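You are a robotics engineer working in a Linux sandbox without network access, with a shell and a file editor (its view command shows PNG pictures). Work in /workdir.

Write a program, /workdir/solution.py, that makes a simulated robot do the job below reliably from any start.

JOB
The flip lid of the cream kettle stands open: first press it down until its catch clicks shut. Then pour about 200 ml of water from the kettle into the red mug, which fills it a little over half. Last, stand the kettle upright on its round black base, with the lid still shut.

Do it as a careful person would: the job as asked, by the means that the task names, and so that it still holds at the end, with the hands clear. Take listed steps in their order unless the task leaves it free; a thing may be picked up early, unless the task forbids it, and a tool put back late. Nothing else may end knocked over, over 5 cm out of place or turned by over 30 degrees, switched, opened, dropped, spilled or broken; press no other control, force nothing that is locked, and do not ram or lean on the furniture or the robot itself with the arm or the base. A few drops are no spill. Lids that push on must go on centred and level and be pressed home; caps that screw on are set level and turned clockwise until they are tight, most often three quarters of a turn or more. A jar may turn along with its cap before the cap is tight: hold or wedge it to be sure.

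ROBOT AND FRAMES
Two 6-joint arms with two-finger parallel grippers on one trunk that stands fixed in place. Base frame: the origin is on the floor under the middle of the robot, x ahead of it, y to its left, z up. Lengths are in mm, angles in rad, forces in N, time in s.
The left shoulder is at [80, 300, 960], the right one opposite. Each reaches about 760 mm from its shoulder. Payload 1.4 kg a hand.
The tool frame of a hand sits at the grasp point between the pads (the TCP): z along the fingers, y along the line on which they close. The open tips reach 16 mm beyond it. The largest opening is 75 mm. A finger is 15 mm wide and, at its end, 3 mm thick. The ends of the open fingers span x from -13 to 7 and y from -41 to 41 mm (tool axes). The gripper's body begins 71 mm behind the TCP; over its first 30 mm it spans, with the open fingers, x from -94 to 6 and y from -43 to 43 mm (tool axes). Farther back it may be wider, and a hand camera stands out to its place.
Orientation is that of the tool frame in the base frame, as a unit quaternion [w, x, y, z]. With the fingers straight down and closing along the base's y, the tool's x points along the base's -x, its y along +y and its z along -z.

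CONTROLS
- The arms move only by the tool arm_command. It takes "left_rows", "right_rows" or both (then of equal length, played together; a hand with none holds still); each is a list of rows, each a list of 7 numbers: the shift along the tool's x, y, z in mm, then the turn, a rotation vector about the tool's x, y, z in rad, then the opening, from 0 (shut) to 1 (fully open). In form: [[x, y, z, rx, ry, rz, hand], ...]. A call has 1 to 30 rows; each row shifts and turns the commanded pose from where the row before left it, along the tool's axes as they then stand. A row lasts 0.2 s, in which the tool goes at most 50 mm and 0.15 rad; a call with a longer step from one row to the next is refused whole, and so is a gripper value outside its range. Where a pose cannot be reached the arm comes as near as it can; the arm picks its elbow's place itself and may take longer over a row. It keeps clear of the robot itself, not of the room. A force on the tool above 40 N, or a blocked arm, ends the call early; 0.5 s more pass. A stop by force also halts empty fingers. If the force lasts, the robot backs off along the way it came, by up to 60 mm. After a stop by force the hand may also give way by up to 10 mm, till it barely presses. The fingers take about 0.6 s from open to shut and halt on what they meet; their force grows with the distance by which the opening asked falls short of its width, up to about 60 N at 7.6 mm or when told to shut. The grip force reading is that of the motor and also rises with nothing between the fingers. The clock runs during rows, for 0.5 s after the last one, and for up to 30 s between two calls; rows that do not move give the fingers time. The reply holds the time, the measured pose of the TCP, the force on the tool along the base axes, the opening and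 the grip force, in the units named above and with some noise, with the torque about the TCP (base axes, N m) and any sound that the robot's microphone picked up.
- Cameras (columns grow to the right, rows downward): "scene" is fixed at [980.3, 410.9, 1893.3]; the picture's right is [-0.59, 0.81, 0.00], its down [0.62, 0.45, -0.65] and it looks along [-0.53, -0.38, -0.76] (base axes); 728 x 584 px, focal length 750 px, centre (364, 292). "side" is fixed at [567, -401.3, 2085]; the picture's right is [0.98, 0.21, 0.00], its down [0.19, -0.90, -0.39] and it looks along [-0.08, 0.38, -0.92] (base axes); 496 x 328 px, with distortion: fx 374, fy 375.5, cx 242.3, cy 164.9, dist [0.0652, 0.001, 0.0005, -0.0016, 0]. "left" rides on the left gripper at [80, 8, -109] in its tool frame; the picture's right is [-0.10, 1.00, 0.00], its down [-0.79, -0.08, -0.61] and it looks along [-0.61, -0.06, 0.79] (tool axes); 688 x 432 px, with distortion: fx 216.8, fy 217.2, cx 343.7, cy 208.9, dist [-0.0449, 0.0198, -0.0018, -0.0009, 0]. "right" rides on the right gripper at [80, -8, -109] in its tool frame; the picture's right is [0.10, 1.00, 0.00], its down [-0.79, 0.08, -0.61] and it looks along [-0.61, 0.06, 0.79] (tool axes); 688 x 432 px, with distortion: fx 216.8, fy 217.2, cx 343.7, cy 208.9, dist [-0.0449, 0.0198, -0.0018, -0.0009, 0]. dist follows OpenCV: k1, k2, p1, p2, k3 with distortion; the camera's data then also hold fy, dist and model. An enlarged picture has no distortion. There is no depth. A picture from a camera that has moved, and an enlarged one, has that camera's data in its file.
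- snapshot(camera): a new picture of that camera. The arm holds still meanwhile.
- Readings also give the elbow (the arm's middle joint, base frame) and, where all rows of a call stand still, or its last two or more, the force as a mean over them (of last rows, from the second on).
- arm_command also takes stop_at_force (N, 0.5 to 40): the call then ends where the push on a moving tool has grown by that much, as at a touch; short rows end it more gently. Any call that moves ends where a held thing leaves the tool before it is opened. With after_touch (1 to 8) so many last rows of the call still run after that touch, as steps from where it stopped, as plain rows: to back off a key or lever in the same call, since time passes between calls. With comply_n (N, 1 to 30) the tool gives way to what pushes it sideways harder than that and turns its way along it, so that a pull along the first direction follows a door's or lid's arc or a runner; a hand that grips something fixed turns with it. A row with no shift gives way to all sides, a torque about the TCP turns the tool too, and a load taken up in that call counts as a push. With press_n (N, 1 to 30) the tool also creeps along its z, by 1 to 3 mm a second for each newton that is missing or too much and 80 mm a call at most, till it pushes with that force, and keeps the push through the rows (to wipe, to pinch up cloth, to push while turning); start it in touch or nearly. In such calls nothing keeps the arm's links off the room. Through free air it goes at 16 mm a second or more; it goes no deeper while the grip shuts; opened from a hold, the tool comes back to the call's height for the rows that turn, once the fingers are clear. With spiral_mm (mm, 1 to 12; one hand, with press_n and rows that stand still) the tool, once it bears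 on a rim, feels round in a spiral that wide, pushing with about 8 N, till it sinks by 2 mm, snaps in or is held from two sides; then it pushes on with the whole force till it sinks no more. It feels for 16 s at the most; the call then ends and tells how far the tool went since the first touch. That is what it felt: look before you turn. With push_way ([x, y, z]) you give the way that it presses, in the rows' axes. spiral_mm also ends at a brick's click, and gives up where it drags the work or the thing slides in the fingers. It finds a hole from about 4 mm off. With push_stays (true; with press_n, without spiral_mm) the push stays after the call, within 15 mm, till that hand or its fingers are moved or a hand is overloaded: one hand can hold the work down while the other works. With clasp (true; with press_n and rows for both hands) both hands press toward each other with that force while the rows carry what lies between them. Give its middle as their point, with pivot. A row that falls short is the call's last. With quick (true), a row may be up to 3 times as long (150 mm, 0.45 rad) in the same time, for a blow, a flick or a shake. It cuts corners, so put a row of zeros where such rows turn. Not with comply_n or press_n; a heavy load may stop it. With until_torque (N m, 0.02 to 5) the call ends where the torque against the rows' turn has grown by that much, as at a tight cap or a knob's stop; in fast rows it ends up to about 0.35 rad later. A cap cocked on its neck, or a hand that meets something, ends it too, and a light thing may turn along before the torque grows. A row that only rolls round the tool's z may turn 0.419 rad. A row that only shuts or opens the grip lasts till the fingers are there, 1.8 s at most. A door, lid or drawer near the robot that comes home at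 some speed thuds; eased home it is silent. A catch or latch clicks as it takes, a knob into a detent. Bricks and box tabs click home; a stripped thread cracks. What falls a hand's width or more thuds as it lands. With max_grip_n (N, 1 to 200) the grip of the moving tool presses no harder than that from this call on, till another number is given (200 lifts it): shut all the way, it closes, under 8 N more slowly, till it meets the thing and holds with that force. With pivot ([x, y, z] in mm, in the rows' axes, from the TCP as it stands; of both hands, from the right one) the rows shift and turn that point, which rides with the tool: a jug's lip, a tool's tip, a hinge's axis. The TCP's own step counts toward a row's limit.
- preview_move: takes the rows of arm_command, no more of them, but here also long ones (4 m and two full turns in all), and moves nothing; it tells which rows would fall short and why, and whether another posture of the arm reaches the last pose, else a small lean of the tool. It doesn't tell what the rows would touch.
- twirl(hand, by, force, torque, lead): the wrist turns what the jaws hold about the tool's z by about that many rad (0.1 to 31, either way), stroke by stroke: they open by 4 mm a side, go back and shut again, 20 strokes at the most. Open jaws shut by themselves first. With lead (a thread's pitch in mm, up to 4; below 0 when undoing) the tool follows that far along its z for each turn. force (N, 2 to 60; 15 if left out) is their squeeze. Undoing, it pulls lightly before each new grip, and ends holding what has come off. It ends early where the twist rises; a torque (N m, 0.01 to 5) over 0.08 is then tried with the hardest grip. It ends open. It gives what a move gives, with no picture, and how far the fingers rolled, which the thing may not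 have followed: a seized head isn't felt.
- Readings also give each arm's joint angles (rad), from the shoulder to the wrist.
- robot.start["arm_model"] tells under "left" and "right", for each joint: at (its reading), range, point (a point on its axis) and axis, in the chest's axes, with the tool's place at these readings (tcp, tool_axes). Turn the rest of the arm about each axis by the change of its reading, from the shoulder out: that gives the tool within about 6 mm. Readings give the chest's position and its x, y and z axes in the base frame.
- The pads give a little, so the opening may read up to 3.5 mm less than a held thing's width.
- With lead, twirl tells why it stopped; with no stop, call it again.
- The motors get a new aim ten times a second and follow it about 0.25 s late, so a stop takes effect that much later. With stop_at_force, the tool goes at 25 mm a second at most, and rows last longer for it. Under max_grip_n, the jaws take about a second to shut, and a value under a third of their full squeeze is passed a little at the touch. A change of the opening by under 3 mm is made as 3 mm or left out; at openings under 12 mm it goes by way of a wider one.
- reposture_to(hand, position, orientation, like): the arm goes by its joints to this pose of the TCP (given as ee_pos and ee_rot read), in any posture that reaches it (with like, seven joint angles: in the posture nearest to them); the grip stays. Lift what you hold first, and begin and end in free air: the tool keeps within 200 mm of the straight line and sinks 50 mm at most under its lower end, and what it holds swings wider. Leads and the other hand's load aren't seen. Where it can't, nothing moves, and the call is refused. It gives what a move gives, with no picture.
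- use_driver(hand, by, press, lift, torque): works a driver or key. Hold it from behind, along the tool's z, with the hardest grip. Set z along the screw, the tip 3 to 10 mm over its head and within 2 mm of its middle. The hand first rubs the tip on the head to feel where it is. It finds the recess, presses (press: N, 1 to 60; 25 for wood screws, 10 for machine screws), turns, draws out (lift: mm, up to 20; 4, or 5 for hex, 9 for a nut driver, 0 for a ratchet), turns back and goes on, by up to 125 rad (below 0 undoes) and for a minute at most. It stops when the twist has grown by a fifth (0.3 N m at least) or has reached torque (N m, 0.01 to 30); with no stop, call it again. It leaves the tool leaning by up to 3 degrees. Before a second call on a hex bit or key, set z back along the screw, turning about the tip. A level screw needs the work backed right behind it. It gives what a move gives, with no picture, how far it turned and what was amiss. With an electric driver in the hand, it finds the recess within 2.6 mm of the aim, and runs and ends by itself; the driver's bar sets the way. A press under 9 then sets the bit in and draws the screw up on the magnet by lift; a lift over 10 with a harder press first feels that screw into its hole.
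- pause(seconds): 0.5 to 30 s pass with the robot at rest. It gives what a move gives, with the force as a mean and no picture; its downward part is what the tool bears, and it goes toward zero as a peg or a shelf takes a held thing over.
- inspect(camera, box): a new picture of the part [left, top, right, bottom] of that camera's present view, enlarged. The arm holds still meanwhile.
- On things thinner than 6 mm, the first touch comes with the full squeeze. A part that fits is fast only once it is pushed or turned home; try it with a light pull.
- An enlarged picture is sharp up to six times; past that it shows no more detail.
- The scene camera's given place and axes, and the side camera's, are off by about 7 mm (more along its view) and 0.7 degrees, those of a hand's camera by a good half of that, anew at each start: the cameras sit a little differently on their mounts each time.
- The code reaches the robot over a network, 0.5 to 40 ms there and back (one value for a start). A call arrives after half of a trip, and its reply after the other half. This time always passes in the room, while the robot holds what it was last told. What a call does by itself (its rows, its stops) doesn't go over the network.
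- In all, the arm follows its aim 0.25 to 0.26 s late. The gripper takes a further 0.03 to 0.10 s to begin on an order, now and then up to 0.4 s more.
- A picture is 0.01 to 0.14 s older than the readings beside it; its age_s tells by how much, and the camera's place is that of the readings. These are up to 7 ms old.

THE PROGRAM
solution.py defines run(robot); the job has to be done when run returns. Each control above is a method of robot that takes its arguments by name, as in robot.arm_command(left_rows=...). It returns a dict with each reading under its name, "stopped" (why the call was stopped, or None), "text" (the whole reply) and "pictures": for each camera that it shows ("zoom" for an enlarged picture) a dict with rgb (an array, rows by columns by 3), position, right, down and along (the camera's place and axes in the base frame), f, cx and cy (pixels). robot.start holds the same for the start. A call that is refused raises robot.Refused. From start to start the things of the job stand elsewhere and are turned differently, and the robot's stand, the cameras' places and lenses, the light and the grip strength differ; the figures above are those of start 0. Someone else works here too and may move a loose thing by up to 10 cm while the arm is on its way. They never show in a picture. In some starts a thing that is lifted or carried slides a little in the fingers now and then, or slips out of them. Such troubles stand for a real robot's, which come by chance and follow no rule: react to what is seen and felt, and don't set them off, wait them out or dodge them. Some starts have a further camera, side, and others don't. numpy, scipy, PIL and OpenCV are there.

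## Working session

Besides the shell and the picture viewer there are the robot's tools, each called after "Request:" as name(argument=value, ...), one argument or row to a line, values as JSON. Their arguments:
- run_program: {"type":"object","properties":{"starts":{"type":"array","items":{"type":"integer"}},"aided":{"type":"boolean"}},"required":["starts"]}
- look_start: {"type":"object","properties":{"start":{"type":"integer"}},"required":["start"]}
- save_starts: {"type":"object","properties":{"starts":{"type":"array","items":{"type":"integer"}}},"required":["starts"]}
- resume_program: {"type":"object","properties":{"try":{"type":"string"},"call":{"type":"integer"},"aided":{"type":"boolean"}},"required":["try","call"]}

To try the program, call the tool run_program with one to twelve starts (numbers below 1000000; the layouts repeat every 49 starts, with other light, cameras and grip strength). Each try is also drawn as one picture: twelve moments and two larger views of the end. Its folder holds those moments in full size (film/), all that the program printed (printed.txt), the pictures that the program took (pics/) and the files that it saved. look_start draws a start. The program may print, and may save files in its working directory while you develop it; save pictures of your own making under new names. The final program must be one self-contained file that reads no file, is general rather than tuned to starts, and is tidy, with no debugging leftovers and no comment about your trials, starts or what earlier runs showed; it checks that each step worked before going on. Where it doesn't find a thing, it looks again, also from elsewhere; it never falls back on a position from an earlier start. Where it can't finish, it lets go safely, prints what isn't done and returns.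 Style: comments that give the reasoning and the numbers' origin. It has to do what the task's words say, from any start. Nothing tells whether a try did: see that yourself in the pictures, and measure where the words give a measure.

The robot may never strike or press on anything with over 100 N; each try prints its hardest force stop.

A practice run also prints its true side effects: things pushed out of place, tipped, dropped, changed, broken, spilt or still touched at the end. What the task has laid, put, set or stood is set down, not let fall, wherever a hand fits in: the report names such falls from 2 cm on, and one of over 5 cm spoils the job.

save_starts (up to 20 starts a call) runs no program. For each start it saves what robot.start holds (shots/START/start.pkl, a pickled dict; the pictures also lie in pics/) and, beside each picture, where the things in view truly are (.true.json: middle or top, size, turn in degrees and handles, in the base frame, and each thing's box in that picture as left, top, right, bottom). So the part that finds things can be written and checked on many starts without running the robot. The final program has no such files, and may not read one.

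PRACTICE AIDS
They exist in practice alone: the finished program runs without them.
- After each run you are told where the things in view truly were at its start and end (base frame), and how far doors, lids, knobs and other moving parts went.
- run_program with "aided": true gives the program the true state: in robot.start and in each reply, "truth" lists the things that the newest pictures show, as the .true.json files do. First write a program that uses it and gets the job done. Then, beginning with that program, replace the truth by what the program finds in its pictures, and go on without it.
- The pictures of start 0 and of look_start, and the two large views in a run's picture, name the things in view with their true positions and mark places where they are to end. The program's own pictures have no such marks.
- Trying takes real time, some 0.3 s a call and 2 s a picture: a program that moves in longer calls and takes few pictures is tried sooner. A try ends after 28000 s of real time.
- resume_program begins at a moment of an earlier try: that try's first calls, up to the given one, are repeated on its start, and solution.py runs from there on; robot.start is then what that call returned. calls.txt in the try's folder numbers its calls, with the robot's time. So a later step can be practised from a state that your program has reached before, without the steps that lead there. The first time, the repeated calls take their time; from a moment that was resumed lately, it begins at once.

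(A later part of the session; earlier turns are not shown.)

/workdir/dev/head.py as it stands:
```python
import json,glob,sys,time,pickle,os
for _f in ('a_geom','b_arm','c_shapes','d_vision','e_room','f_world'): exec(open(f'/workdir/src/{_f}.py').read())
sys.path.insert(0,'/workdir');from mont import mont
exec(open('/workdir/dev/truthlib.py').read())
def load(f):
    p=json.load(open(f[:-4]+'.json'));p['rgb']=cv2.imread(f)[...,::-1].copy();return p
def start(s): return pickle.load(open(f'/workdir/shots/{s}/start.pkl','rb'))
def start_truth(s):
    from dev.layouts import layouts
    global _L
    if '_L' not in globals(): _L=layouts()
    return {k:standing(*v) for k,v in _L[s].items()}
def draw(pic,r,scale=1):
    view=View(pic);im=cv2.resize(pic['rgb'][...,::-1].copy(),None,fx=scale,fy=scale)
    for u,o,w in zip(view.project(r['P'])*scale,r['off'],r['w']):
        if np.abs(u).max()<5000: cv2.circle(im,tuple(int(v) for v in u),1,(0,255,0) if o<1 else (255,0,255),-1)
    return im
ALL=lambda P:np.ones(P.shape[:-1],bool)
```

```bash
cd /workdir; ls; wc -l src/*.py dev/dbg.py dev/head.py
```

```text
build.py
dev
mont.py
pics
runs
shots
solution.py
src
start0
summ.py
t.py
v
   94 src/a_geom.py
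  108 src/b_arm.py
   94 src/c_shapes.py
  187 src/d_vision.py
   31 src/e_room.py
  201 src/f_world.py
  133 src/g_motion.py
  561 src/h_job.py
   37 dev/dbg.py
   18 dev/head.py
 1464 total
```

```bash
cd /workdir; cat src/a_geom.py src/b_arm.py src/c_shapes.py
```

```text
from itertools import product

import cv2
import numpy as np
from scipy.spatial.transform import Rotation

DEG = np.pi / 180
BENCH = 930.0  # height of the bench top


# ---------------------------------------------------------------- poses (4 x 4, mm)

def turn(vector):
    return Rotation.from_rotvec(vector).as_matrix()


def turn_of(matrix):
    return Rotation.from_matrix(matrix).as_rotvec()


def rx(a):
    c, s = np.cos(a), np.sin(a)
    return np.array([[1, 0, 0], [0, c, -s], [0, s, c]])


def ry(a):
    c, s = np.cos(a), np.sin(a)
    return np.array([[c, 0, s], [0, 1, 0], [-s, 0, c]])


def rz(a):
    c, s = np.cos(a), np.sin(a)
    return np.array([[c, -s, 0], [s, c, 0], [0, 0, 1]])


def pose(rotation=np.eye(3), at=(0, 0, 0)):
    result = np.eye(4)
    result[:3, :3], result[:3, 3] = rotation, at
    return result


def shift(x, y, z):
    return pose(at=(x, y, z))


def inverse(p):
    return pose(p[:3, :3].T, -p[:3, :3].T @ p[:3, 3])


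def apply(p, points):
    return np.asarray(points, float) @ p[:3, :3].T + p[:3, 3]


def norm(v):
    return np.linalg.norm(v, axis=-1)


def unit(v):
    return v / np.maximum(norm(v), 1e-9)[..., None]


def wrap(angle):
    return (angle + np.pi) % (2 * np.pi) - np.pi


def yaw_of(p):
    """Heading of a pose, taken from its y axis so that it also holds for a tipped kettle."""
    return np.arctan2(-p[0, 1], p[1, 1])


def standing(x, y, yaw=0.0, z=BENCH):
    return pose(rz(yaw), (x, y, z))


def blend(a, b, t):
    rotation = a[:3, :3] @ turn(t * turn_of(a[:3, :3].T @ b[:3, :3]))
    return pose(rotation, a[:3, 3] + t * (b[:3, 3] - a[:3, 3]))



def nudged(p, step):
    """A pose shifted by step[:3] and turned about its own origin by step[3:] (base axes)."""
    return pose(turn(step[3:]) @ p[:3, :3], p[:3, 3] + step[:3])


def step_between(a, b):
    return np.r_[b[:3, 3] - a[:3, 3], turn_of(b[:3, :3] @ a[:3, :3].T)]


def frame_along(direction):
    """Three unit rows, the last along the direction."""
    z = unit(direction)
    x = unit(np.cross(z, [0.1, 0.2, 1]))
    return np.array([x, np.cross(z, x), z])

# ---------------------------------------------------------------- the arms
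# Link lengths and ranges are those of the robot's arm_model. The joints are, in order:
# swing, shoulder, elbow, wrist pitch, wrist yaw, roll.

HUB = {"left": np.array([60.0, 300, 960]), "right": np.array([60.0, -300, 960])}
OTHER = {"left": "right", "right": "left"}
LOW = np.array([-2.0, -1.536, 0.3, -1.536, -1.536, -2.059])  # the elbow is straight at 0.24
HIGH = np.array([2.0, 2.059, 3.054, 1.536, 1.536, 2.059])
STIFFNESS = np.array([80.0, 80, 80, 10, 10, 10])  # N m per rad: a load bends each joint by this
UP = np.array([0.0, 0, 1])


def chain(hand, q):
    """Tool poses, joint points and joint axes for any array of joint vectors."""
    q = np.moveaxis(np.asarray(q, float), -1, 0)[..., None]
    out = np.cos(q[0]) * [1, 0, 0] + np.sin(q[0]) * [0, 1, 0]
    side = np.cos(q[0]) * [0, 1, 0] - np.sin(q[0]) * [1, 0, 0]

    def pitched(angle):
        return out * np.cos(angle) - UP * np.sin(angle), out * np.sin(angle) + UP * np.cos(angle)

    shoulder = HUB[hand] + 20 * out
    elbow = shoulder + 264 * pitched(q[1])[1]
    ahead, above = pitched(q[1] + q[2] - np.pi / 2)
    wrist = elbow + 245 * ahead + 60 * above
    ahead, above = pitched(q[1] + q[2] + q[3] - np.pi / 2)
    cross = wrist + 73.9 * ahead
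    z = ahead * np.cos(q[4]) + side * np.sin(q[4])
    level = side * np.cos(q[4]) - ahead * np.sin(q[4])
    y = level * np.cos(q[5]) + above * np.sin(q[5])
    x = level * np.sin(q[5]) - above * np.cos(q[5])
    tool = np.zeros(x.shape[:-1] + (4, 4))
    tool[..., :3, :] = np.stack([x, y, z, cross + 43.7 * x + 166.5 * z], -1)
    tool[..., 3, 3] = 1
    points = np.stack([HUB[hand] + 0 * out, shoulder, elbow, wrist, cross, cross], -2)
    return tool, points, np.stack([UP + 0 * out, side, side, side, above, z], -2)


def tool_at(hand, q):
    return chain(hand, q)[0]


def joints_for(hand, tool):
    """Joint vectors for any array of tool poses, with NaN where the arm is too short."""
    x, y, z, tcp = np.moveaxis(np.asarray(tool)[..., :3, :], -1, 0)
    cross = tcp - 43.7 * x - 166.5 * z - HUB[hand]
    swing = np.arctan2(cross[..., 1], cross[..., 0])
    out = unit(cross * [1, 1, 0])
    pitch = np.arctan2(-z[..., 2], (z * out).sum(-1))
    yaw = np.arcsin(np.clip((z * np.cross(UP, out)).sum(-1), -1, 1))
    above = out * np.sin(pitch)[..., None] + UP * np.cos(pitch)[..., None]
    roll = np.arctan2((y * above).sum(-1), -(x * above).sum(-1))
    far = norm(cross[..., :2]) - 20 - 73.9 * np.cos(pitch)
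    high = cross[..., 2] + 73.9 * np.sin(pitch)
    upper, fore = 264, np.hypot(245, 60)
    cosine = (far ** 2 + high ** 2 - upper ** 2 - fore ** 2) / (2 * upper * fore)
    bend = np.arccos(np.where(np.abs(cosine) <= 1, cosine, np.nan))
    shoulder = np.arctan2(far, high) - np.arctan2(fore * np.sin(bend), upper + fore * cosine)
    elbow = bend + np.arctan2(60, 245)
    return np.stack([swing, shoulder, elbow, pitch - shoulder - elbow + np.pi / 2, yaw, roll], -1)


def slack(q):
    """How far (rad) the tightest joint is from its limit; negative where out of reach."""
    return np.nan_to_num(np.minimum(q - LOW, HIGH - q).min(-1), nan=-9)


def sag(hand, q, point, weight):
    """The angles by which a weight (N) that hangs at a point bends the joints."""
    _, points, axes = chain(hand, q)
    levers = (np.asarray(point)[..., None, :] - points) / 1000
    return (axes * np.cross(levers, -weight * UP)).sum(-1) / STIFFNESS


def aim(heading, pitch, roll=0.0):
    """Tool axes with the fingers along a heading, pitched down; unrolled, the camera is below."""
    return rz(heading) @ ry(pitch) @ rx(roll) @ np.array([[0, 0, 1.0], [0, 1, 0], [-1, 0, 0]])


def camera_mount(hand):
    """The hand camera's right, down and view axes and its place, in the tool frame."""
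    s = 1 if hand == "left" else -1
    along = unit(np.array([-0.61, -0.061 * s, 0.79]))
    right = unit(np.array([-0.1 * s, 1, 0]))
    return pose(np.column_stack([right, np.cross(along, right), along]), (80, 8 * s, -109))


# Balls (x, y, z, radius; tool frame) that cover one shut finger, and the rest of the hand.
FINGER = np.array([[0, 2, 8, 10], [-10, 5, -14, 17], [-12, 10, -45, 22], [-45, 10, -45, 20],
                   [-76, 12, -62, 20]], float)
PALM = np.array([[-20, 22, -86, 28], [-20, -22, -86, 28], [-68, 22, -86, 28], [-68, -22, -86, 28],
                 [-44, 0, -125, 33], [-44, 0, -166, 42], [15, 0, -114, 14], [48, 0, -114, 14],
                 [87, 0, -110, 18]], float)
FINGERS, CAMERA = slice(0, 2 * len(FINGER)), 2 * len(FINGER) + len(PALM) - 1


def arm_balls(hand, q, opening):
    """Centres and radii of the balls round the fingers, the hand and the links."""
    tool, points, _ = chain(hand, q)
    finger = FINGER + [0, 37.5 * opening, 0, 0]
    own = np.vstack([finger, finger * [1, -1, 1, 1], PALM])
    centres = own[:, :3] @ np.swapaxes(tool[..., :3, :3], -1, -2) + tool[..., None, :3, 3]
    shoulder, elbow, wrist = (points[..., [i], :] for i in (1, 2, 3))
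    t = np.linspace(0, 1, 6)[:, None]
    links = [wrist + t * (elbow - wrist), elbow + t[1:] * (shoulder - elbow)]
    return np.concatenate([centres] + links, -2), np.r_[own[:, 3], np.full(11, 48.0)]



# ---------------------------------------------------------------- the things' shapes
# Each shape is a list of four-cornered faces with a paint each; the sizes are the things' own,
# measured along their outlines. Origins are at the middle of the foot, and x points to the handle.

SCENERY, BLACK, STEEL, CREAM, RED, WHITE = range(6)
BRIGHTNESS = np.array([2, 0, 1, 3, 0, 3])  # only the order counts

LID_OPEN = 82 * DEG
HINGE = np.array([61.5, 0, 199])
KNOB = np.array([-14.5, 0, 222])
LIP = np.array([-78.0, 0, 196])
BAR = np.array([125.0, 0, 97])  # where the handle's upright bar is held
MUG_HEIGHT, MUG_BORE, MUG_FLOOR = 95.0, 35.5, 7.0
SEAT = 19.0  # the floor of the base's dish above the bench


def skin(rings, paints):
    """Faces between successive rings of points."""
    a, b = np.asarray(rings[:-1]), np.asarray(rings[1:])
    faces = np.stack([a, np.roll(a, -1, 1), np.roll(b, -1, 1), b], 2)
    return faces.reshape(-1, 4, 3), np.repeat(np.broadcast_to(paints, len(a)), a.shape[1])


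def lathe(profile, angles=np.arange(48) * 7.5 * DEG):
    return np.array([np.c_[r * np.cos(angles), r * np.sin(angles), z + 0 * angles]
                     for r, z in profile])


def tube(path, thick, wide, paint):
    """A handle: an oval section along a path in the x-z plane, with its corners rounded."""
    path = np.asarray(path, float)
    for _ in range(2):
        cuts = np.stack([3 * path[:-1] + path[1:], path[:-1] + 3 * path[1:]], 1) / 4
        path = np.vstack([path[:1], cuts.reshape(-1, 2), path[-1:]])
    c, s = np.cos(np.arange(12) * 30 * DEG), np.sin(np.arange(12) * 30 * DEG)
    return skin([np.c_[x + thick * dz * c, wide * s, z - thick * dx * c]
                 for (x, z), (dx, dz) in zip(path, unit(np.gradient(path, axis=0)))], paint)


def joined(*parts):
    return tuple(np.concatenate(column) for column in zip(*parts))


def lid_pose(angle):
    return pose(ry(angle), HINGE) @ shift(*-HINGE)


def kettle_shape(lid):
    heights = [28, 36.6, 60, 80, 100, 115, 130, 146, 165, 175, 185, 193.4]
    radii = np.interp(heights, [28, 75, 125, 175, 193.4], [78, 74, 67.9, 62.6, 59.2])
    profile = [(0, 0), (74, 0), (75, 17.3), (78.4, 17.8), *zip(radii, heights),
               (55, 195), (52, 196), (58, 170), (62, 130), (67, 90), (72, 50), (0, 50)]
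    # The faces are spaced so that four of them make up the dark level gauge.
    angles = np.interp(np.arange(72), [0, 36, 50, 54, 72], [0, 180, 247.7, 267.3, 360])
    rings = lathe(profile, angles * DEG)
    spout = np.exp(-((angles - 180) / 17.5) ** 2) * np.clip((rings[..., 2] - 158) / 38, 0, 1) ** 1.5
    rings += 18 * spout[..., None] * unit(rings * [1, 1, 0])
    faces, paints = skin(rings, [BLACK] * 2 + [CREAM] * 13 + [STEEL] * 7)
    paints.reshape(-1, 72)[5:11, 50:54] = BLACK
    handle = tube([(74, 37), (124, 50.7), (125.8, 88), (122.8, 151), (113, 183), (60, 179)],
                  10.6, 10.6, BLACK)
    cover = lathe([(0, 193.3), (53, 193.3), (53, 198.3), (57.5, 198.3), (57.5, 201), (40, 201.5),
                   (20, 202), (0, 202)])
    cover[..., 0] = np.maximum(cover[..., 0] - 1, -42.5)  # it is cut straight at the spout
    knob = lathe([(5, 201), (5, 218.4), (9.7, 218.4), (11.7, 221), (11.7, 223), (8.7, 226),
                  (0, 226)], np.arange(16) * 22.5 * DEG) + KNOB * [1, 1, 0]
    switch = np.array([[(x, w, 25.5), (x, -w, 25.5), (x, -w, 21.2), (x, w, 21.2)]
                       for x, w in ((77, 5), (102, 5), (102, 12.3), (125, 12.3), (125, 0))])
    return joined((faces, paints), handle, skin(switch @ rz(-60 * DEG).T, BLACK),
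                  *(skin(apply(lid_pose(lid), part), BLACK) for part in (cover, knob)))


def mug_shape():
    body = lathe([(0, 0), (33.5, 0), (36.5, 4), (39, 16), (39, 40), (39, 65), (38.8, 93.5),
                  (38, 95), (MUG_BORE, 94), (MUG_BORE, 65), (MUG_BORE, 35), (MUG_BORE, 7), (0, 7)])
    handle = tube([(39, 25), (57, 29), (71, 47), (71, 70.7), (57, 84.7), (39, 82.7)], 4.4, 7.4, RED)
    return joined(skin(body, [RED] * 6 + [WHITE] * 6), handle)


def base_shape():
    return skin(lathe([(89.5, 0), (89.5, 20), (86.5, 25), (79, 22), (78, SEAT), (40, SEAT),
                       (0, SEAT)]), BLACK)


def fingers_shape(width):
    """The two fingers in the tool frame, from their sections: z, least x, least y, greatest y."""
    sections = [(-60, -93, 2.4, 26.9), (-42, -64, 2.4, 23.3), (-28, -46, 2.4, 17.3),
                (-16, -33, 1.3, 12.1), (-6, -23, 0.5, 9), (2, -16, 0.5, 7.3), (10, -10, 0.7, 6),
                (16, -5, 0.9, 3.4)]
    return joined(*(skin([[(x, side * (width / 2 + y), z)
                           for x, y in ((x0, y0), (4, y0), (4, y1), (x0, y1))[::side]]
                          for z, x0, y0, y1 in sections], BLACK) for side in (1, -1)))
```

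```bash
cd /workdir; cat src/d_vision.py src/e_room.py src/f_world.py
```

```text
# ---------------------------------------------------------------- finding a shape in a picture

class View:
    """A picture, with its camera where the robot believes it to be."""

    def __init__(self, picture):
        self.eye = np.array(picture["position"], float)
        u, _, v = np.linalg.svd(np.array([picture[k] for k in ("right", "down", "along")], float))
        self.axes = u @ v
        self.f = np.array([picture["f"], picture.get("fy", picture["f"])])
        self.centre = np.array([picture["cx"], picture["cy"]])
        self.distortion = picture.get("dist")
        self.size = np.array(picture["rgb"].shape[1::-1])
        # Ratios of intensities hardly change with the light, so all tests are on logarithms.
        rgb = cv2.GaussianBlur(picture["rgb"].astype(np.float32), (0, 0), 0.8) + 20
        self.layers = np.log(np.dstack([rgb.mean(2), (rgb[..., 0] / rgb[..., 1]) ** 0.8,
                                        rgb[..., 2] / rgb[..., 0]]))

    def project(self, points):
        local = (points - self.eye) @ self.axes.T
        xy = local[..., :2] / np.maximum(local[..., 2:], 1)
        if self.distortion is not None:
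            k1, k2, p1, p2 = self.distortion[:4]
            x, y = xy[..., 0], xy[..., 1]
            r = np.minimum(x * x + y * y, 4)
            xy = xy * (1 + k1 * r + k2 * r * r)[..., None] + np.stack(
                [2 * p1 * x * y + p2 * (r + 2 * x * x), p1 * (r + 2 * y * y) + 2 * p2 * x * y], -1)
        return xy * self.f + self.centre

    def sample(self, points):
        """Brightness, redness and blueness at rows of points; NaN outside the picture."""
        uv = np.clip(self.project(points) - 0.5, -9, 9999).astype(np.float32)
        return cv2.remap(self.layers, uv[..., 0], uv[..., 1], cv2.INTER_LINEAR,
                         borderValue=(np.nan,) * 3)

    def grain(self, point):
        """The size of a pixel at a point, in mm."""
        return norm(point - self.eye) / self.f[0]


def outline(shape, eye, spacing):
    """Points on the borders between paints as seen from the eye, found by painting the shape.

    Gives the points, their outward normals across the view, and for each the signs by which
    brightness and redness should fall from inside to outside."""
    faces, paints = shape
    middles = faces.mean(1)
    normals = np.cross(faces[:, 2] - faces[:, 0], faces[:, 3] - faces[:, 1])
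    order = np.argsort(-norm(middles - eye))
    order = order[((eye - middles) * normals).sum(1)[order] > 0]
    ahead = (middles.min(0) + middles.max(0)) / 2 - eye
    axes, f = frame_along(ahead), norm(ahead) / 0.4  # 0.4 mm to a pixel
    local = (faces - eye) @ axes.T
    uv = f * local[..., :2] / np.maximum(local[..., 2:], 20)
    corner = np.maximum(uv.min((0, 1)), -900) - 8
    size = (np.minimum(uv.max((0, 1)), 900) - corner + 8).astype(int)
    face_at = np.full(size[::-1], -1, np.int32)
    corners = np.round((uv - corner) * 16).astype(np.int32)
    for i in order:
        cv2.fillConvexPoly(face_at, corners[i], int(i), shift=4)
    paint, depth = np.r_[paints, SCENERY], np.r_[local[..., 2].mean(1), np.inf]
    painted, found = paint.astype(np.uint8)[face_at], []
    for own in np.unique(paints):
        mask = (painted == own).astype(np.uint8)
        for border in cv2.findContours(mask, cv2.RETR_LIST, cv2.CHAIN_APPROX_NONE)[0]:
            border, every = border[:, 0], int(spacing / 0.4)
            out = unit((np.roll(border, -5, 0) - np.roll(border, 5, 0))[::every, ::-1] * [-1.0, 1])
            border = border[::every]
            near = np.round(border + np.array([-5, -2, 4, 7])[:, None, None] * out).astype(int)
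            near = np.clip(near, 0, size - 1)
            deep, inner, outer, far = face_at[near[..., 1], near[..., 0]]
            other = paint[outer]
            clean = ((paint[deep] == own) & (paint[inner] == own) & (paint[far] == other)
                     & ((other == SCENERY) | (other > own)))
            rays = np.c_[(border + corner) / f, np.ones(len(border))]
            face = np.where(depth[inner] <= depth[outer], inner, outer)
            plane, ends = normals[face] @ axes.T, local[face]
            hit = (plane * ends[:, 0]).sum(1) / np.minimum((plane * rays).sum(1), -1e-9)
            points = eye + (rays * hit.clip(ends[..., 2].min(1), ends[..., 2].max(1))[:, None]) @ axes
            across = unit(np.cross(np.cross(rays, np.c_[out, np.zeros(len(out))]), rays)) @ axes
            redder = float(own == RED) - (other == RED)
            brighter = np.sign(BRIGHTNESS[own] - BRIGHTNESS[other]) * (redder == 0)
            found.append(np.c_[points, across, brighter, redder, 0 * redder][clean])
    return np.split(np.vstack(found), 3, axis=1)


def outline_at(view, shape, at, spacing):
    points, normals, signs = outline(shape, apply(inverse(at), view.eye), spacing)
    return apply(at, points), normals @ at[:3, :3].T, signs


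def contrast(view, points, normals, signs, width):
    """From -1 to 1 for each point: whether the picture has the expected edge about there."""
    fall = view.sample(points - width * normals) - view.sample(points + width * normals)
    return np.nan_to_num(np.tanh((fall * signs).sum(-1) / 0.4))


def nearest_edges(view, points, normals, signs, reach, step):
    """How far out the expected edge lies from each point, and how clear it is (NaN: unseen)."""
    offsets = np.arange(-reach - 2 * step, reach + 2.01 * step, step)
    line = view.sample(points[:, None] + offsets[:, None] * normals[:, None])
    line = (line * signs[:, None]).sum(2)
    fall, offsets = np.nan_to_num(line[:, :-2] - line[:, 2:]), offsets[2:-2]
    before, here, after = fall[:, :-2], fall[:, 1:-1], fall[:, 2:]
    merit = (here >= before) * (here > after) * np.tanh(here / 0.25)
    merit *= np.exp(-0.8 * (offsets / reach) ** 2)
    best = np.arange(len(points)), merit.argmax(1)
    a, b, c = before[best], here[best], after[best]
    offset = offsets[best[1]] + step * np.clip((a - c) / 2 / np.minimum(a - 2 * b + c, -1e-6), -1, 1)
    return offset, np.tanh(b / 0.15) * (merit[best] > 0.1) + 0 * line.sum(1)


def slopes_of(points, normals, at):
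    """How the outline's points move outward for each part of a step of the pose."""
    return np.c_[normals, np.cross(points - at[:3, 3], normals)]


def slide_into_place(view, at, points, normals, signs, span):
    """The pose moved across the view, by up to span, to where the outline matches best."""
    ahead = points.mean(0) - view.eye
    steps = np.arange(-span, span + 1, 3.0)
    shifts = np.stack(np.meshgrid(steps, steps), -1).reshape(-1, 2) @ frame_along(ahead)[:2]
    scale = norm(points - view.eye)[:, None] / norm(ahead)
    score = contrast(view, points + shifts[:, None] * scale, normals, signs, 3.6).mean(1)
    swing = turn(np.cross(ahead, shifts[score.argmax()]) / norm(ahead) ** 2)
    return pose(swing, view.eye) @ shift(*-view.eye) @ at


def fit(view, shape, expected, spread, visible):
    """Lay a shape's outline on the picture's edges, from an expected pose and its covariance.

    Gives the pose, its new covariance, the share of the outline that shows in the picture, and
    the share of that part which lies on an edge."""
    points, normals, signs = outline_at(view, shape, expected, 8)
    shown = visible(points) & ~np.isnan(view.sample(points[None])[0, :, 0])
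    if shown.sum() < 10:
        return expected, spread, 0.0, 0.0
    slopes = slopes_of(points, normals, expected)[shown]
    doubt = np.sqrt(np.percentile(((slopes @ spread) * slopes).sum(1), 80))
    at, prior = expected, np.linalg.inv(spread)
    if doubt > 2.5:
        at = slide_into_place(view, at, points[shown], normals[shown], signs[shown], min(3.5 * doubt, 75))
    grain = view.grain(points[shown].mean(0))
    noise = np.hypot(0.5, 0.5 * grain)  # of one edge point: the shape's error and half a pixel
    for reach in (14, 11, 9, 7, 5, 3.5, 3)[0 if doubt > 6 else 3:]:
        reach = max(reach, 2 * grain)
        points, normals, signs = outline_at(view, shape, at, 4)
        offset, clear = nearest_edges(view, points, normals, signs, reach, max(reach / 10, 0.8 * grain))
        shown = visible(points) & ~np.isnan(clear)
        clear, slopes = np.where(shown, clear, 0), slopes_of(points, normals, at)
        step, back = np.zeros(6), step_between(at, expected)
        for _ in range(6):
            miss = offset - slopes @ step
            # Neighbouring points err together, so four of them count as one.
            weight = clear / (1 + (4 * miss / reach) ** 2) / (4 * max(noise, reach / 6) ** 2)
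            after = np.linalg.inv(prior + slopes.T @ (slopes * weight[:, None]))
            step = after @ (slopes.T @ (weight * offset) + prior @ back)
        at = nudged(at, step)
    hits = (clear > 0.3) & (np.abs(miss) < 2 * noise)
    fit.last = dict(P=points[shown], off=np.where(hits, 0, 9)[shown], w=clear[shown], miss=miss[shown], N=normals[shown], signs=signs[shown])  #D
    return at, after, shown.mean(), hits.sum() / max(shown.sum(), 1)


def search_bench(view, shape, visible, onto, middles):
    """The three likeliest poses of a shape that stands within 145 mm of one of the middles.

    onto is the pose that takes the true bench to where it appears to this camera."""
    def matches(x, y, yaw, shifts, spacing, width, counts):
        at = onto @ standing(x, y, yaw)
        points, normals, signs = outline_at(view, shape, at, spacing)
        moved = points + (shifts @ onto[:3, :2].T)[:, None]
        return (contrast(view, moved, normals, signs, width) * counts(points)).sum(1)

    square = np.mgrid[-144:145:8.0, -144:145:8.0].reshape(2, -1).T
    spots = np.vstack([square + middle for middle in middles])
    score = np.concatenate([np.max([matches(*middle, yaw, square, 14, 7, lambda points: 1)
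                                    for yaw in np.arange(8) * 45 * DEG], 0) for middle in middles])
    around, found = np.mgrid[-20:21:4.0, -20:21:4.0].reshape(2, -1).T, []
    for _ in range(5):
        spot = spots[score.argmax()]
        score[norm(spots - spot) < 40] = -np.inf
        for yaw in np.arange(30) * 12 * DEG:
            match = matches(*spot, yaw, around, 8, 4, visible)
            found.append((match.max(), standing(*spot + around[match.argmax()], yaw)))
    return [at for _, at in sorted(found, key=lambda entry: -entry[0])[:3]]

# ---------------------------------------------------------------- clearances

def can_gap(points, radius, height):
    """Signed distance from an upright can that stands on the origin."""
    out = np.hypot(points[..., 0], points[..., 1]) - radius
    up = np.abs(points[..., 2] - height / 2) - height / 2
    return np.hypot(np.maximum(out, 0), np.maximum(up, 0)) + np.minimum(np.maximum(out, up), 0)


def balls_gap(points, balls):
    return (norm(points[..., None, :] - balls[:, :3]) - balls[:, 3]).min(-1)


# The kettle's handle, spout and switch, and its lid when shut, as balls in the kettle's frame.
KETTLE_BALLS = np.array([[90, 0, 41, 13], [113, 0, 52, 13], [123, 0, 72, 13], [125, 0, 92, 13],
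                         [124, 0, 112, 13], [123, 0, 132, 13], [121, 0, 152, 13], [112, 0, 172, 13],
                         [88, 0, 181, 15], [-66, 0, 188, 13], [56, -97, 23, 18]], float)
LID_BALLS = np.array([[-14.5, 0, 219, 13], [30, 0, 196, 26], [3, 36, 196, 24], [3, -36, 196, 24],
                      [-24, 20, 196, 20], [-24, -20, 196, 20]], float)


def kettle_gap(points, lid=0.0):
    body = can_gap(points, np.interp(points[..., 2], (28, 196), (79, 60)), 202)
    parts = LID_BALLS if lid else LID_BALLS[:1]
    parts = np.c_[apply(lid_pose(lid), parts[:, :3]), parts[:, 3]]
    return np.minimum(body, balls_gap(points, np.vstack([KETTLE_BALLS, parts])))


def mug_gap(points):
    return np.minimum(can_gap(points, 40, MUG_HEIGHT), balls_gap(points, np.array([[50, 0, 57, 29.0]])))


# ---------------------------------------------------------------- what the robot believes

THINGS = ("kettle", "mug", "base")
FIXED = ("scene", "side")

# Standard deviations of what the robot doesn't know about itself. The cameras' follow from the
# robot's description (7 mm and 0.7 degrees in all, more along the view; a good half on a hand).
# Its 2 to 6 degrees at the fingers are split into a lasting offset and a play that changes with
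# the posture.
ERRORS = {**{camera: [4, 4, 9] + [0.5 * DEG] * 3 for camera in FIXED},
          **{hand: [2.2, 2.2, 5] + [0.3 * DEG] * 3 for hand in HUB},
          **{hand + " offset": np.array([1.4, 1.5, 1.5, 2.2, 2.4, 3]) * DEG for hand in HUB},
          **{hand + " play": np.array([0.2, 0.3, 0.3, 0.4, 0.4, 0.5]) * DEG for hand in HUB}}
DROOP = np.array([0, -1.3, 1.1, 0.3, 0, 0]) * DEG  # the mean of the joints' offsets
BLOCK = {name: slice(6 * i, 6 * i + 6) for i, name in enumerate((*ERRORS, *THINGS))}
CELLS = np.mgrid[240:901:10.0, -700:701:10.0, BENCH:BENCH + 1].T[0]  # the bench in 10 mm squares


class World:
    """A Kalman filter over the cameras' and the joints' errors and the poses of the things."""

    def __init__(self, start):
        self.x = np.zeros(6 * len(BLOCK))
        self.spread = np.diag(np.r_[np.ravel(list(ERRORS.values())), np.zeros(6 * len(THINGS))] ** 2)
        self.at, self.joints, self.width = {}, {}, {}
        self.read(start)
        self.place = {}  # of a fixed camera in the base frame, of a hand's in its tool frame
        for camera, picture in start["pictures"].items():
            view = View(picture)
            self.place[camera] = pose(view.axes.T, view.eye)
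        for hand in HUB:
            self.place[hand] = inverse(tool_at(hand, self.joints[hand])) @ self.place[hand]
            self.x[BLOCK[hand + " offset"]] = DROOP
        self.shapes = {"mug": mug_shape(), "base": base_shape()}
        self.set_lid(LID_OPEN)
        self.litter = np.full(CELLS.shape[:2], 0.5)  # 0 bare, 1 something lies there, 0.5 not seen

    def set_lid(self, angle):
        self.lid, self.shapes["kettle"] = angle, kettle_shape(angle)

    def read(self, reply):
        for hand, sign in (("left", 1), ("right", -1)):
            a = reply[hand + "_joint angles"]
            q = np.array([-sign * a[0], a[1], a[3], a[4], sign * (a[5] - np.pi / 2), -sign * a[6]])
            # The play of one posture says less about another the farther they are apart.
            kept, play = np.exp(-norm(q - self.joints.get(hand, q)) / 1.5), BLOCK[hand + " play"]
            self.x[play] *= kept
            self.spread[play] *= kept
            self.spread[:, play] *= kept
            self.loosen(hand + " play", np.sqrt(1 - kept ** 2) * ERRORS[hand + " play"])
            self.joints[hand], self.width[hand] = q, reply[hand + "_grip_width"]

    def loosen(self, name, deviations):
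        self.spread[BLOCK[name], BLOCK[name]] += np.diag(np.square(deviations))

    def stand(self, name, at, doubt=25.0, height=BENCH):
        """Take it that a thing stands upright, about there."""
        self.at[name] = standing(*at[:2, 3], yaw_of(at), height)
        self.spread[BLOCK[name]] = self.spread[:, BLOCK[name]] = 0
        turning = doubt * 0.3 * DEG * (name != "base")
        self.loosen(name, [doubt, doubt, 1, 0.3 * DEG, 0.3 * DEG, turning])

    def offset(self, hand, x=None):
        """True joint angles less the read ones."""
        x = self.x if x is None else x
        return x[BLOCK[hand + " offset"]] + x[BLOCK[hand + " play"]]

    def tool(self, hand, x=None):
        return tool_at(hand, self.joints[hand] + self.offset(hand, x))

    def balls(self, hand):
        return arm_balls(hand, self.joints[hand] + self.offset(hand), self.width[hand] / 75)

    def onto(self, camera, x=None):
        """The pose that takes a true place to where it appears in this camera's pictures."""
        x = self.x if x is None else x
        error, given = x[BLOCK[camera]], self.place[camera]
        true = given @ pose(turn(error[3:]), error[:3])
        if camera in HUB:
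            given, true = tool_at(camera, self.joints[camera]) @ given, self.tool(camera, x) @ true
        return given @ inverse(true)

    def unhidden(self, eye, points, name, margin=2):
        """Which points of a thing neither an arm nor another thing hides from the eye."""
        back = unit(eye - points)
        free = np.ones(len(points), bool)
        for hand in HUB:
            centres, radii = self.balls(hand)
            if norm(centres[CAMERA] - eye) < 40:  # its own camera: only the gripper is in front
                centres, radii = centres[:CAMERA - 2], radii[:CAMERA - 2]
            to = centres - points[:, None]
            along = np.clip((to * back[:, None]).sum(2), 0, norm(eye - points)[:, None])
            free &= (norm(to - along[..., None] * back[:, None]) > radii + margin).all(1)
        reach = np.minimum(np.arange(5, 520, 12.0), norm(eye - points)[:, None])
        rays = points[:, None] + reach[..., None] * back[:, None]
        for other in {"kettle", "mug"} & set(self.at) - {name}:
            free &= self.gap(other, rays).min(1) > margin
        return free

    def visible(self, camera, view, name):
        back = inverse(self.onto(camera))
        return lambda points: self.unhidden(apply(back, view.eye), apply(back, points), name)

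    def gap(self, name, points):
        local = apply(inverse(self.at[name]), points)
        if name == "kettle":
            return kettle_gap(local, self.lid)
        return mug_gap(local) if name == "mug" else can_gap(local, 90, 25)

    def match(self, view, shape, appears, visible):
        """Fit a shape whose apparent pose is a function of the state.

        Gives the share shown, the share on edges, the surprise (chi squared) and the new state."""
        expected, slopes = appears(self.x), np.zeros((6, len(self.x)))
        for i in np.flatnonzero(np.diag(self.spread)):
            x = self.x.copy()
            x[i] += 1e-4
            slopes[:, i] = step_between(expected, appears(x)) / 1e-4
        # What no number of edge points averages out: 0.6 mm, 0.3 degrees, and along the view the
        # depth that a third of a pixel on the shape's size would feign.
        ahead, size = expected[:3, 3] - view.eye, np.ptp(shape[0], axis=(0, 1)).mean() / 2
        deep = ahead * np.hypot(0.3, view.grain(expected[:3, 3]) / 3) / size
        spread = slopes @ self.spread @ slopes.T + np.diag(np.repeat([0.6, 0.3 * DEG], 3) ** 2)
        spread[:3, :3] += np.outer(deep, deep)
        at, after, shown, quality = fit(view, shape, expected, spread, visible)
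        step, gain = step_between(expected, at), self.spread @ slopes.T @ np.linalg.inv(spread)
        state = self.x + gain @ step, self.spread - gain @ (spread - after) @ gain.T
        return shown, quality, step @ np.linalg.solve(spread, step), state

    def match_thing(self, camera, view, name):
        return self.match(view, self.shapes[name],
                          lambda x: self.onto(camera, x) @ nudged(self.at[name], x[BLOCK[name]]),
                          self.visible(camera, view, name))

    def adopt(self, state):
        self.x, self.spread = state[0], (state[1] + state[1].T) / 2
        for name in self.at:
            self.at[name] = nudged(self.at[name], self.x[BLOCK[name]])
            self.x[BLOCK[name]] = 0

    def see_fingers(self, hand, view):
        """The open fingers show how the camera sits on the hand."""
        back = inverse(tool_at(hand, self.joints[hand]))
        _, quality, surprise, state = self.match(
            view, fingers_shape(self.width[hand]), lambda x: self.onto(hand, x) @ self.tool(hand, x),
            lambda points: (apply(back, points)[:, [0, 2]] > -40).all(1))
        if quality > 0.55 and surprise < 20:
            self.adopt(state)

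    def see(self, camera, view, name):
        """Whether a thing is where it is believed to be; None if this picture can't tell."""
        shown, quality, surprise, state = self.match_thing(camera, view, name)
        self.last = shown, quality, surprise  #D
        if shown < 0.3:
            return None
        if quality < 0.5 or surprise > 30:
            return False
        self.adopt(state)
        return True

    def search(self, camera, view, name):
        """Look for a standing thing all over the bench, or round its last place if it has one."""
        known, best = name in self.at, None
        before = dict(self.at), self.spread.copy()
        middles = [self.at[name][:2, 3]] if known else [(x, y) for x in (425, 715)
                                                        for y in (-435, -145, 145, 435)]
        for guess in search_bench(view, self.shapes[name], self.visible(camera, view, name),
                                  self.onto(camera), middles):
            self.stand(name, guess)
            shown, quality, _, state = self.match_thing(camera, view, name)
            if shown > 0.35 and quality > 0.58 and (best is None or quality * shown > best[0]):
                best = quality * shown, self.at[name], state
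        self.at, self.spread = before
        if best:
            self.at[name] = best[1]
            self.adopt(best[2])
        return best is not None

    def see_bench(self, camera, view):
        """Mark the squares whose colour isn't that of the bench round the things."""
        colour = view.sample(apply(self.onto(camera), CELLS))
        cells = CELLS.reshape(-1, 3)
        apart = np.min([self.gap(name, cells) for name in self.at], 0)
        shown = self.unhidden(view.eye, cells, None, 15) & (apart > 15)
        shown, apart = shown.reshape(self.litter.shape), apart.reshape(self.litter.shape)
        shown &= ~np.isnan(colour[..., 0])
        if (shown & (apart < 100)).any():
            change = colour - np.median(colour[shown & (apart < 100)], 0)
            odd = (change > [0.5, 0.12, 0.17]) | (change < [-0.8, -0.12, -0.17])  # shadows pass
            self.litter[shown] = odd.any(2)[shown]
        self.litter[self.gap("kettle", CELLS) < 10] = 0

    def litter_near(self, points, radius):
        """The worst square within a radius of each point."""
        disc = cv2.getStructuringElement(cv2.MORPH_ELLIPSE, (2 * round(radius / 10) + 1,) * 2)
        worst = cv2.dilate(self.litter, disc)
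        i = np.round((np.nan_to_num(points[..., :2]) - CELLS[0, 0, :2]) / 10).astype(int)
        i = i.clip(0, np.array(worst.shape[::-1]) - 1)
        return worst[i[..., 1], i[..., 0]]
```

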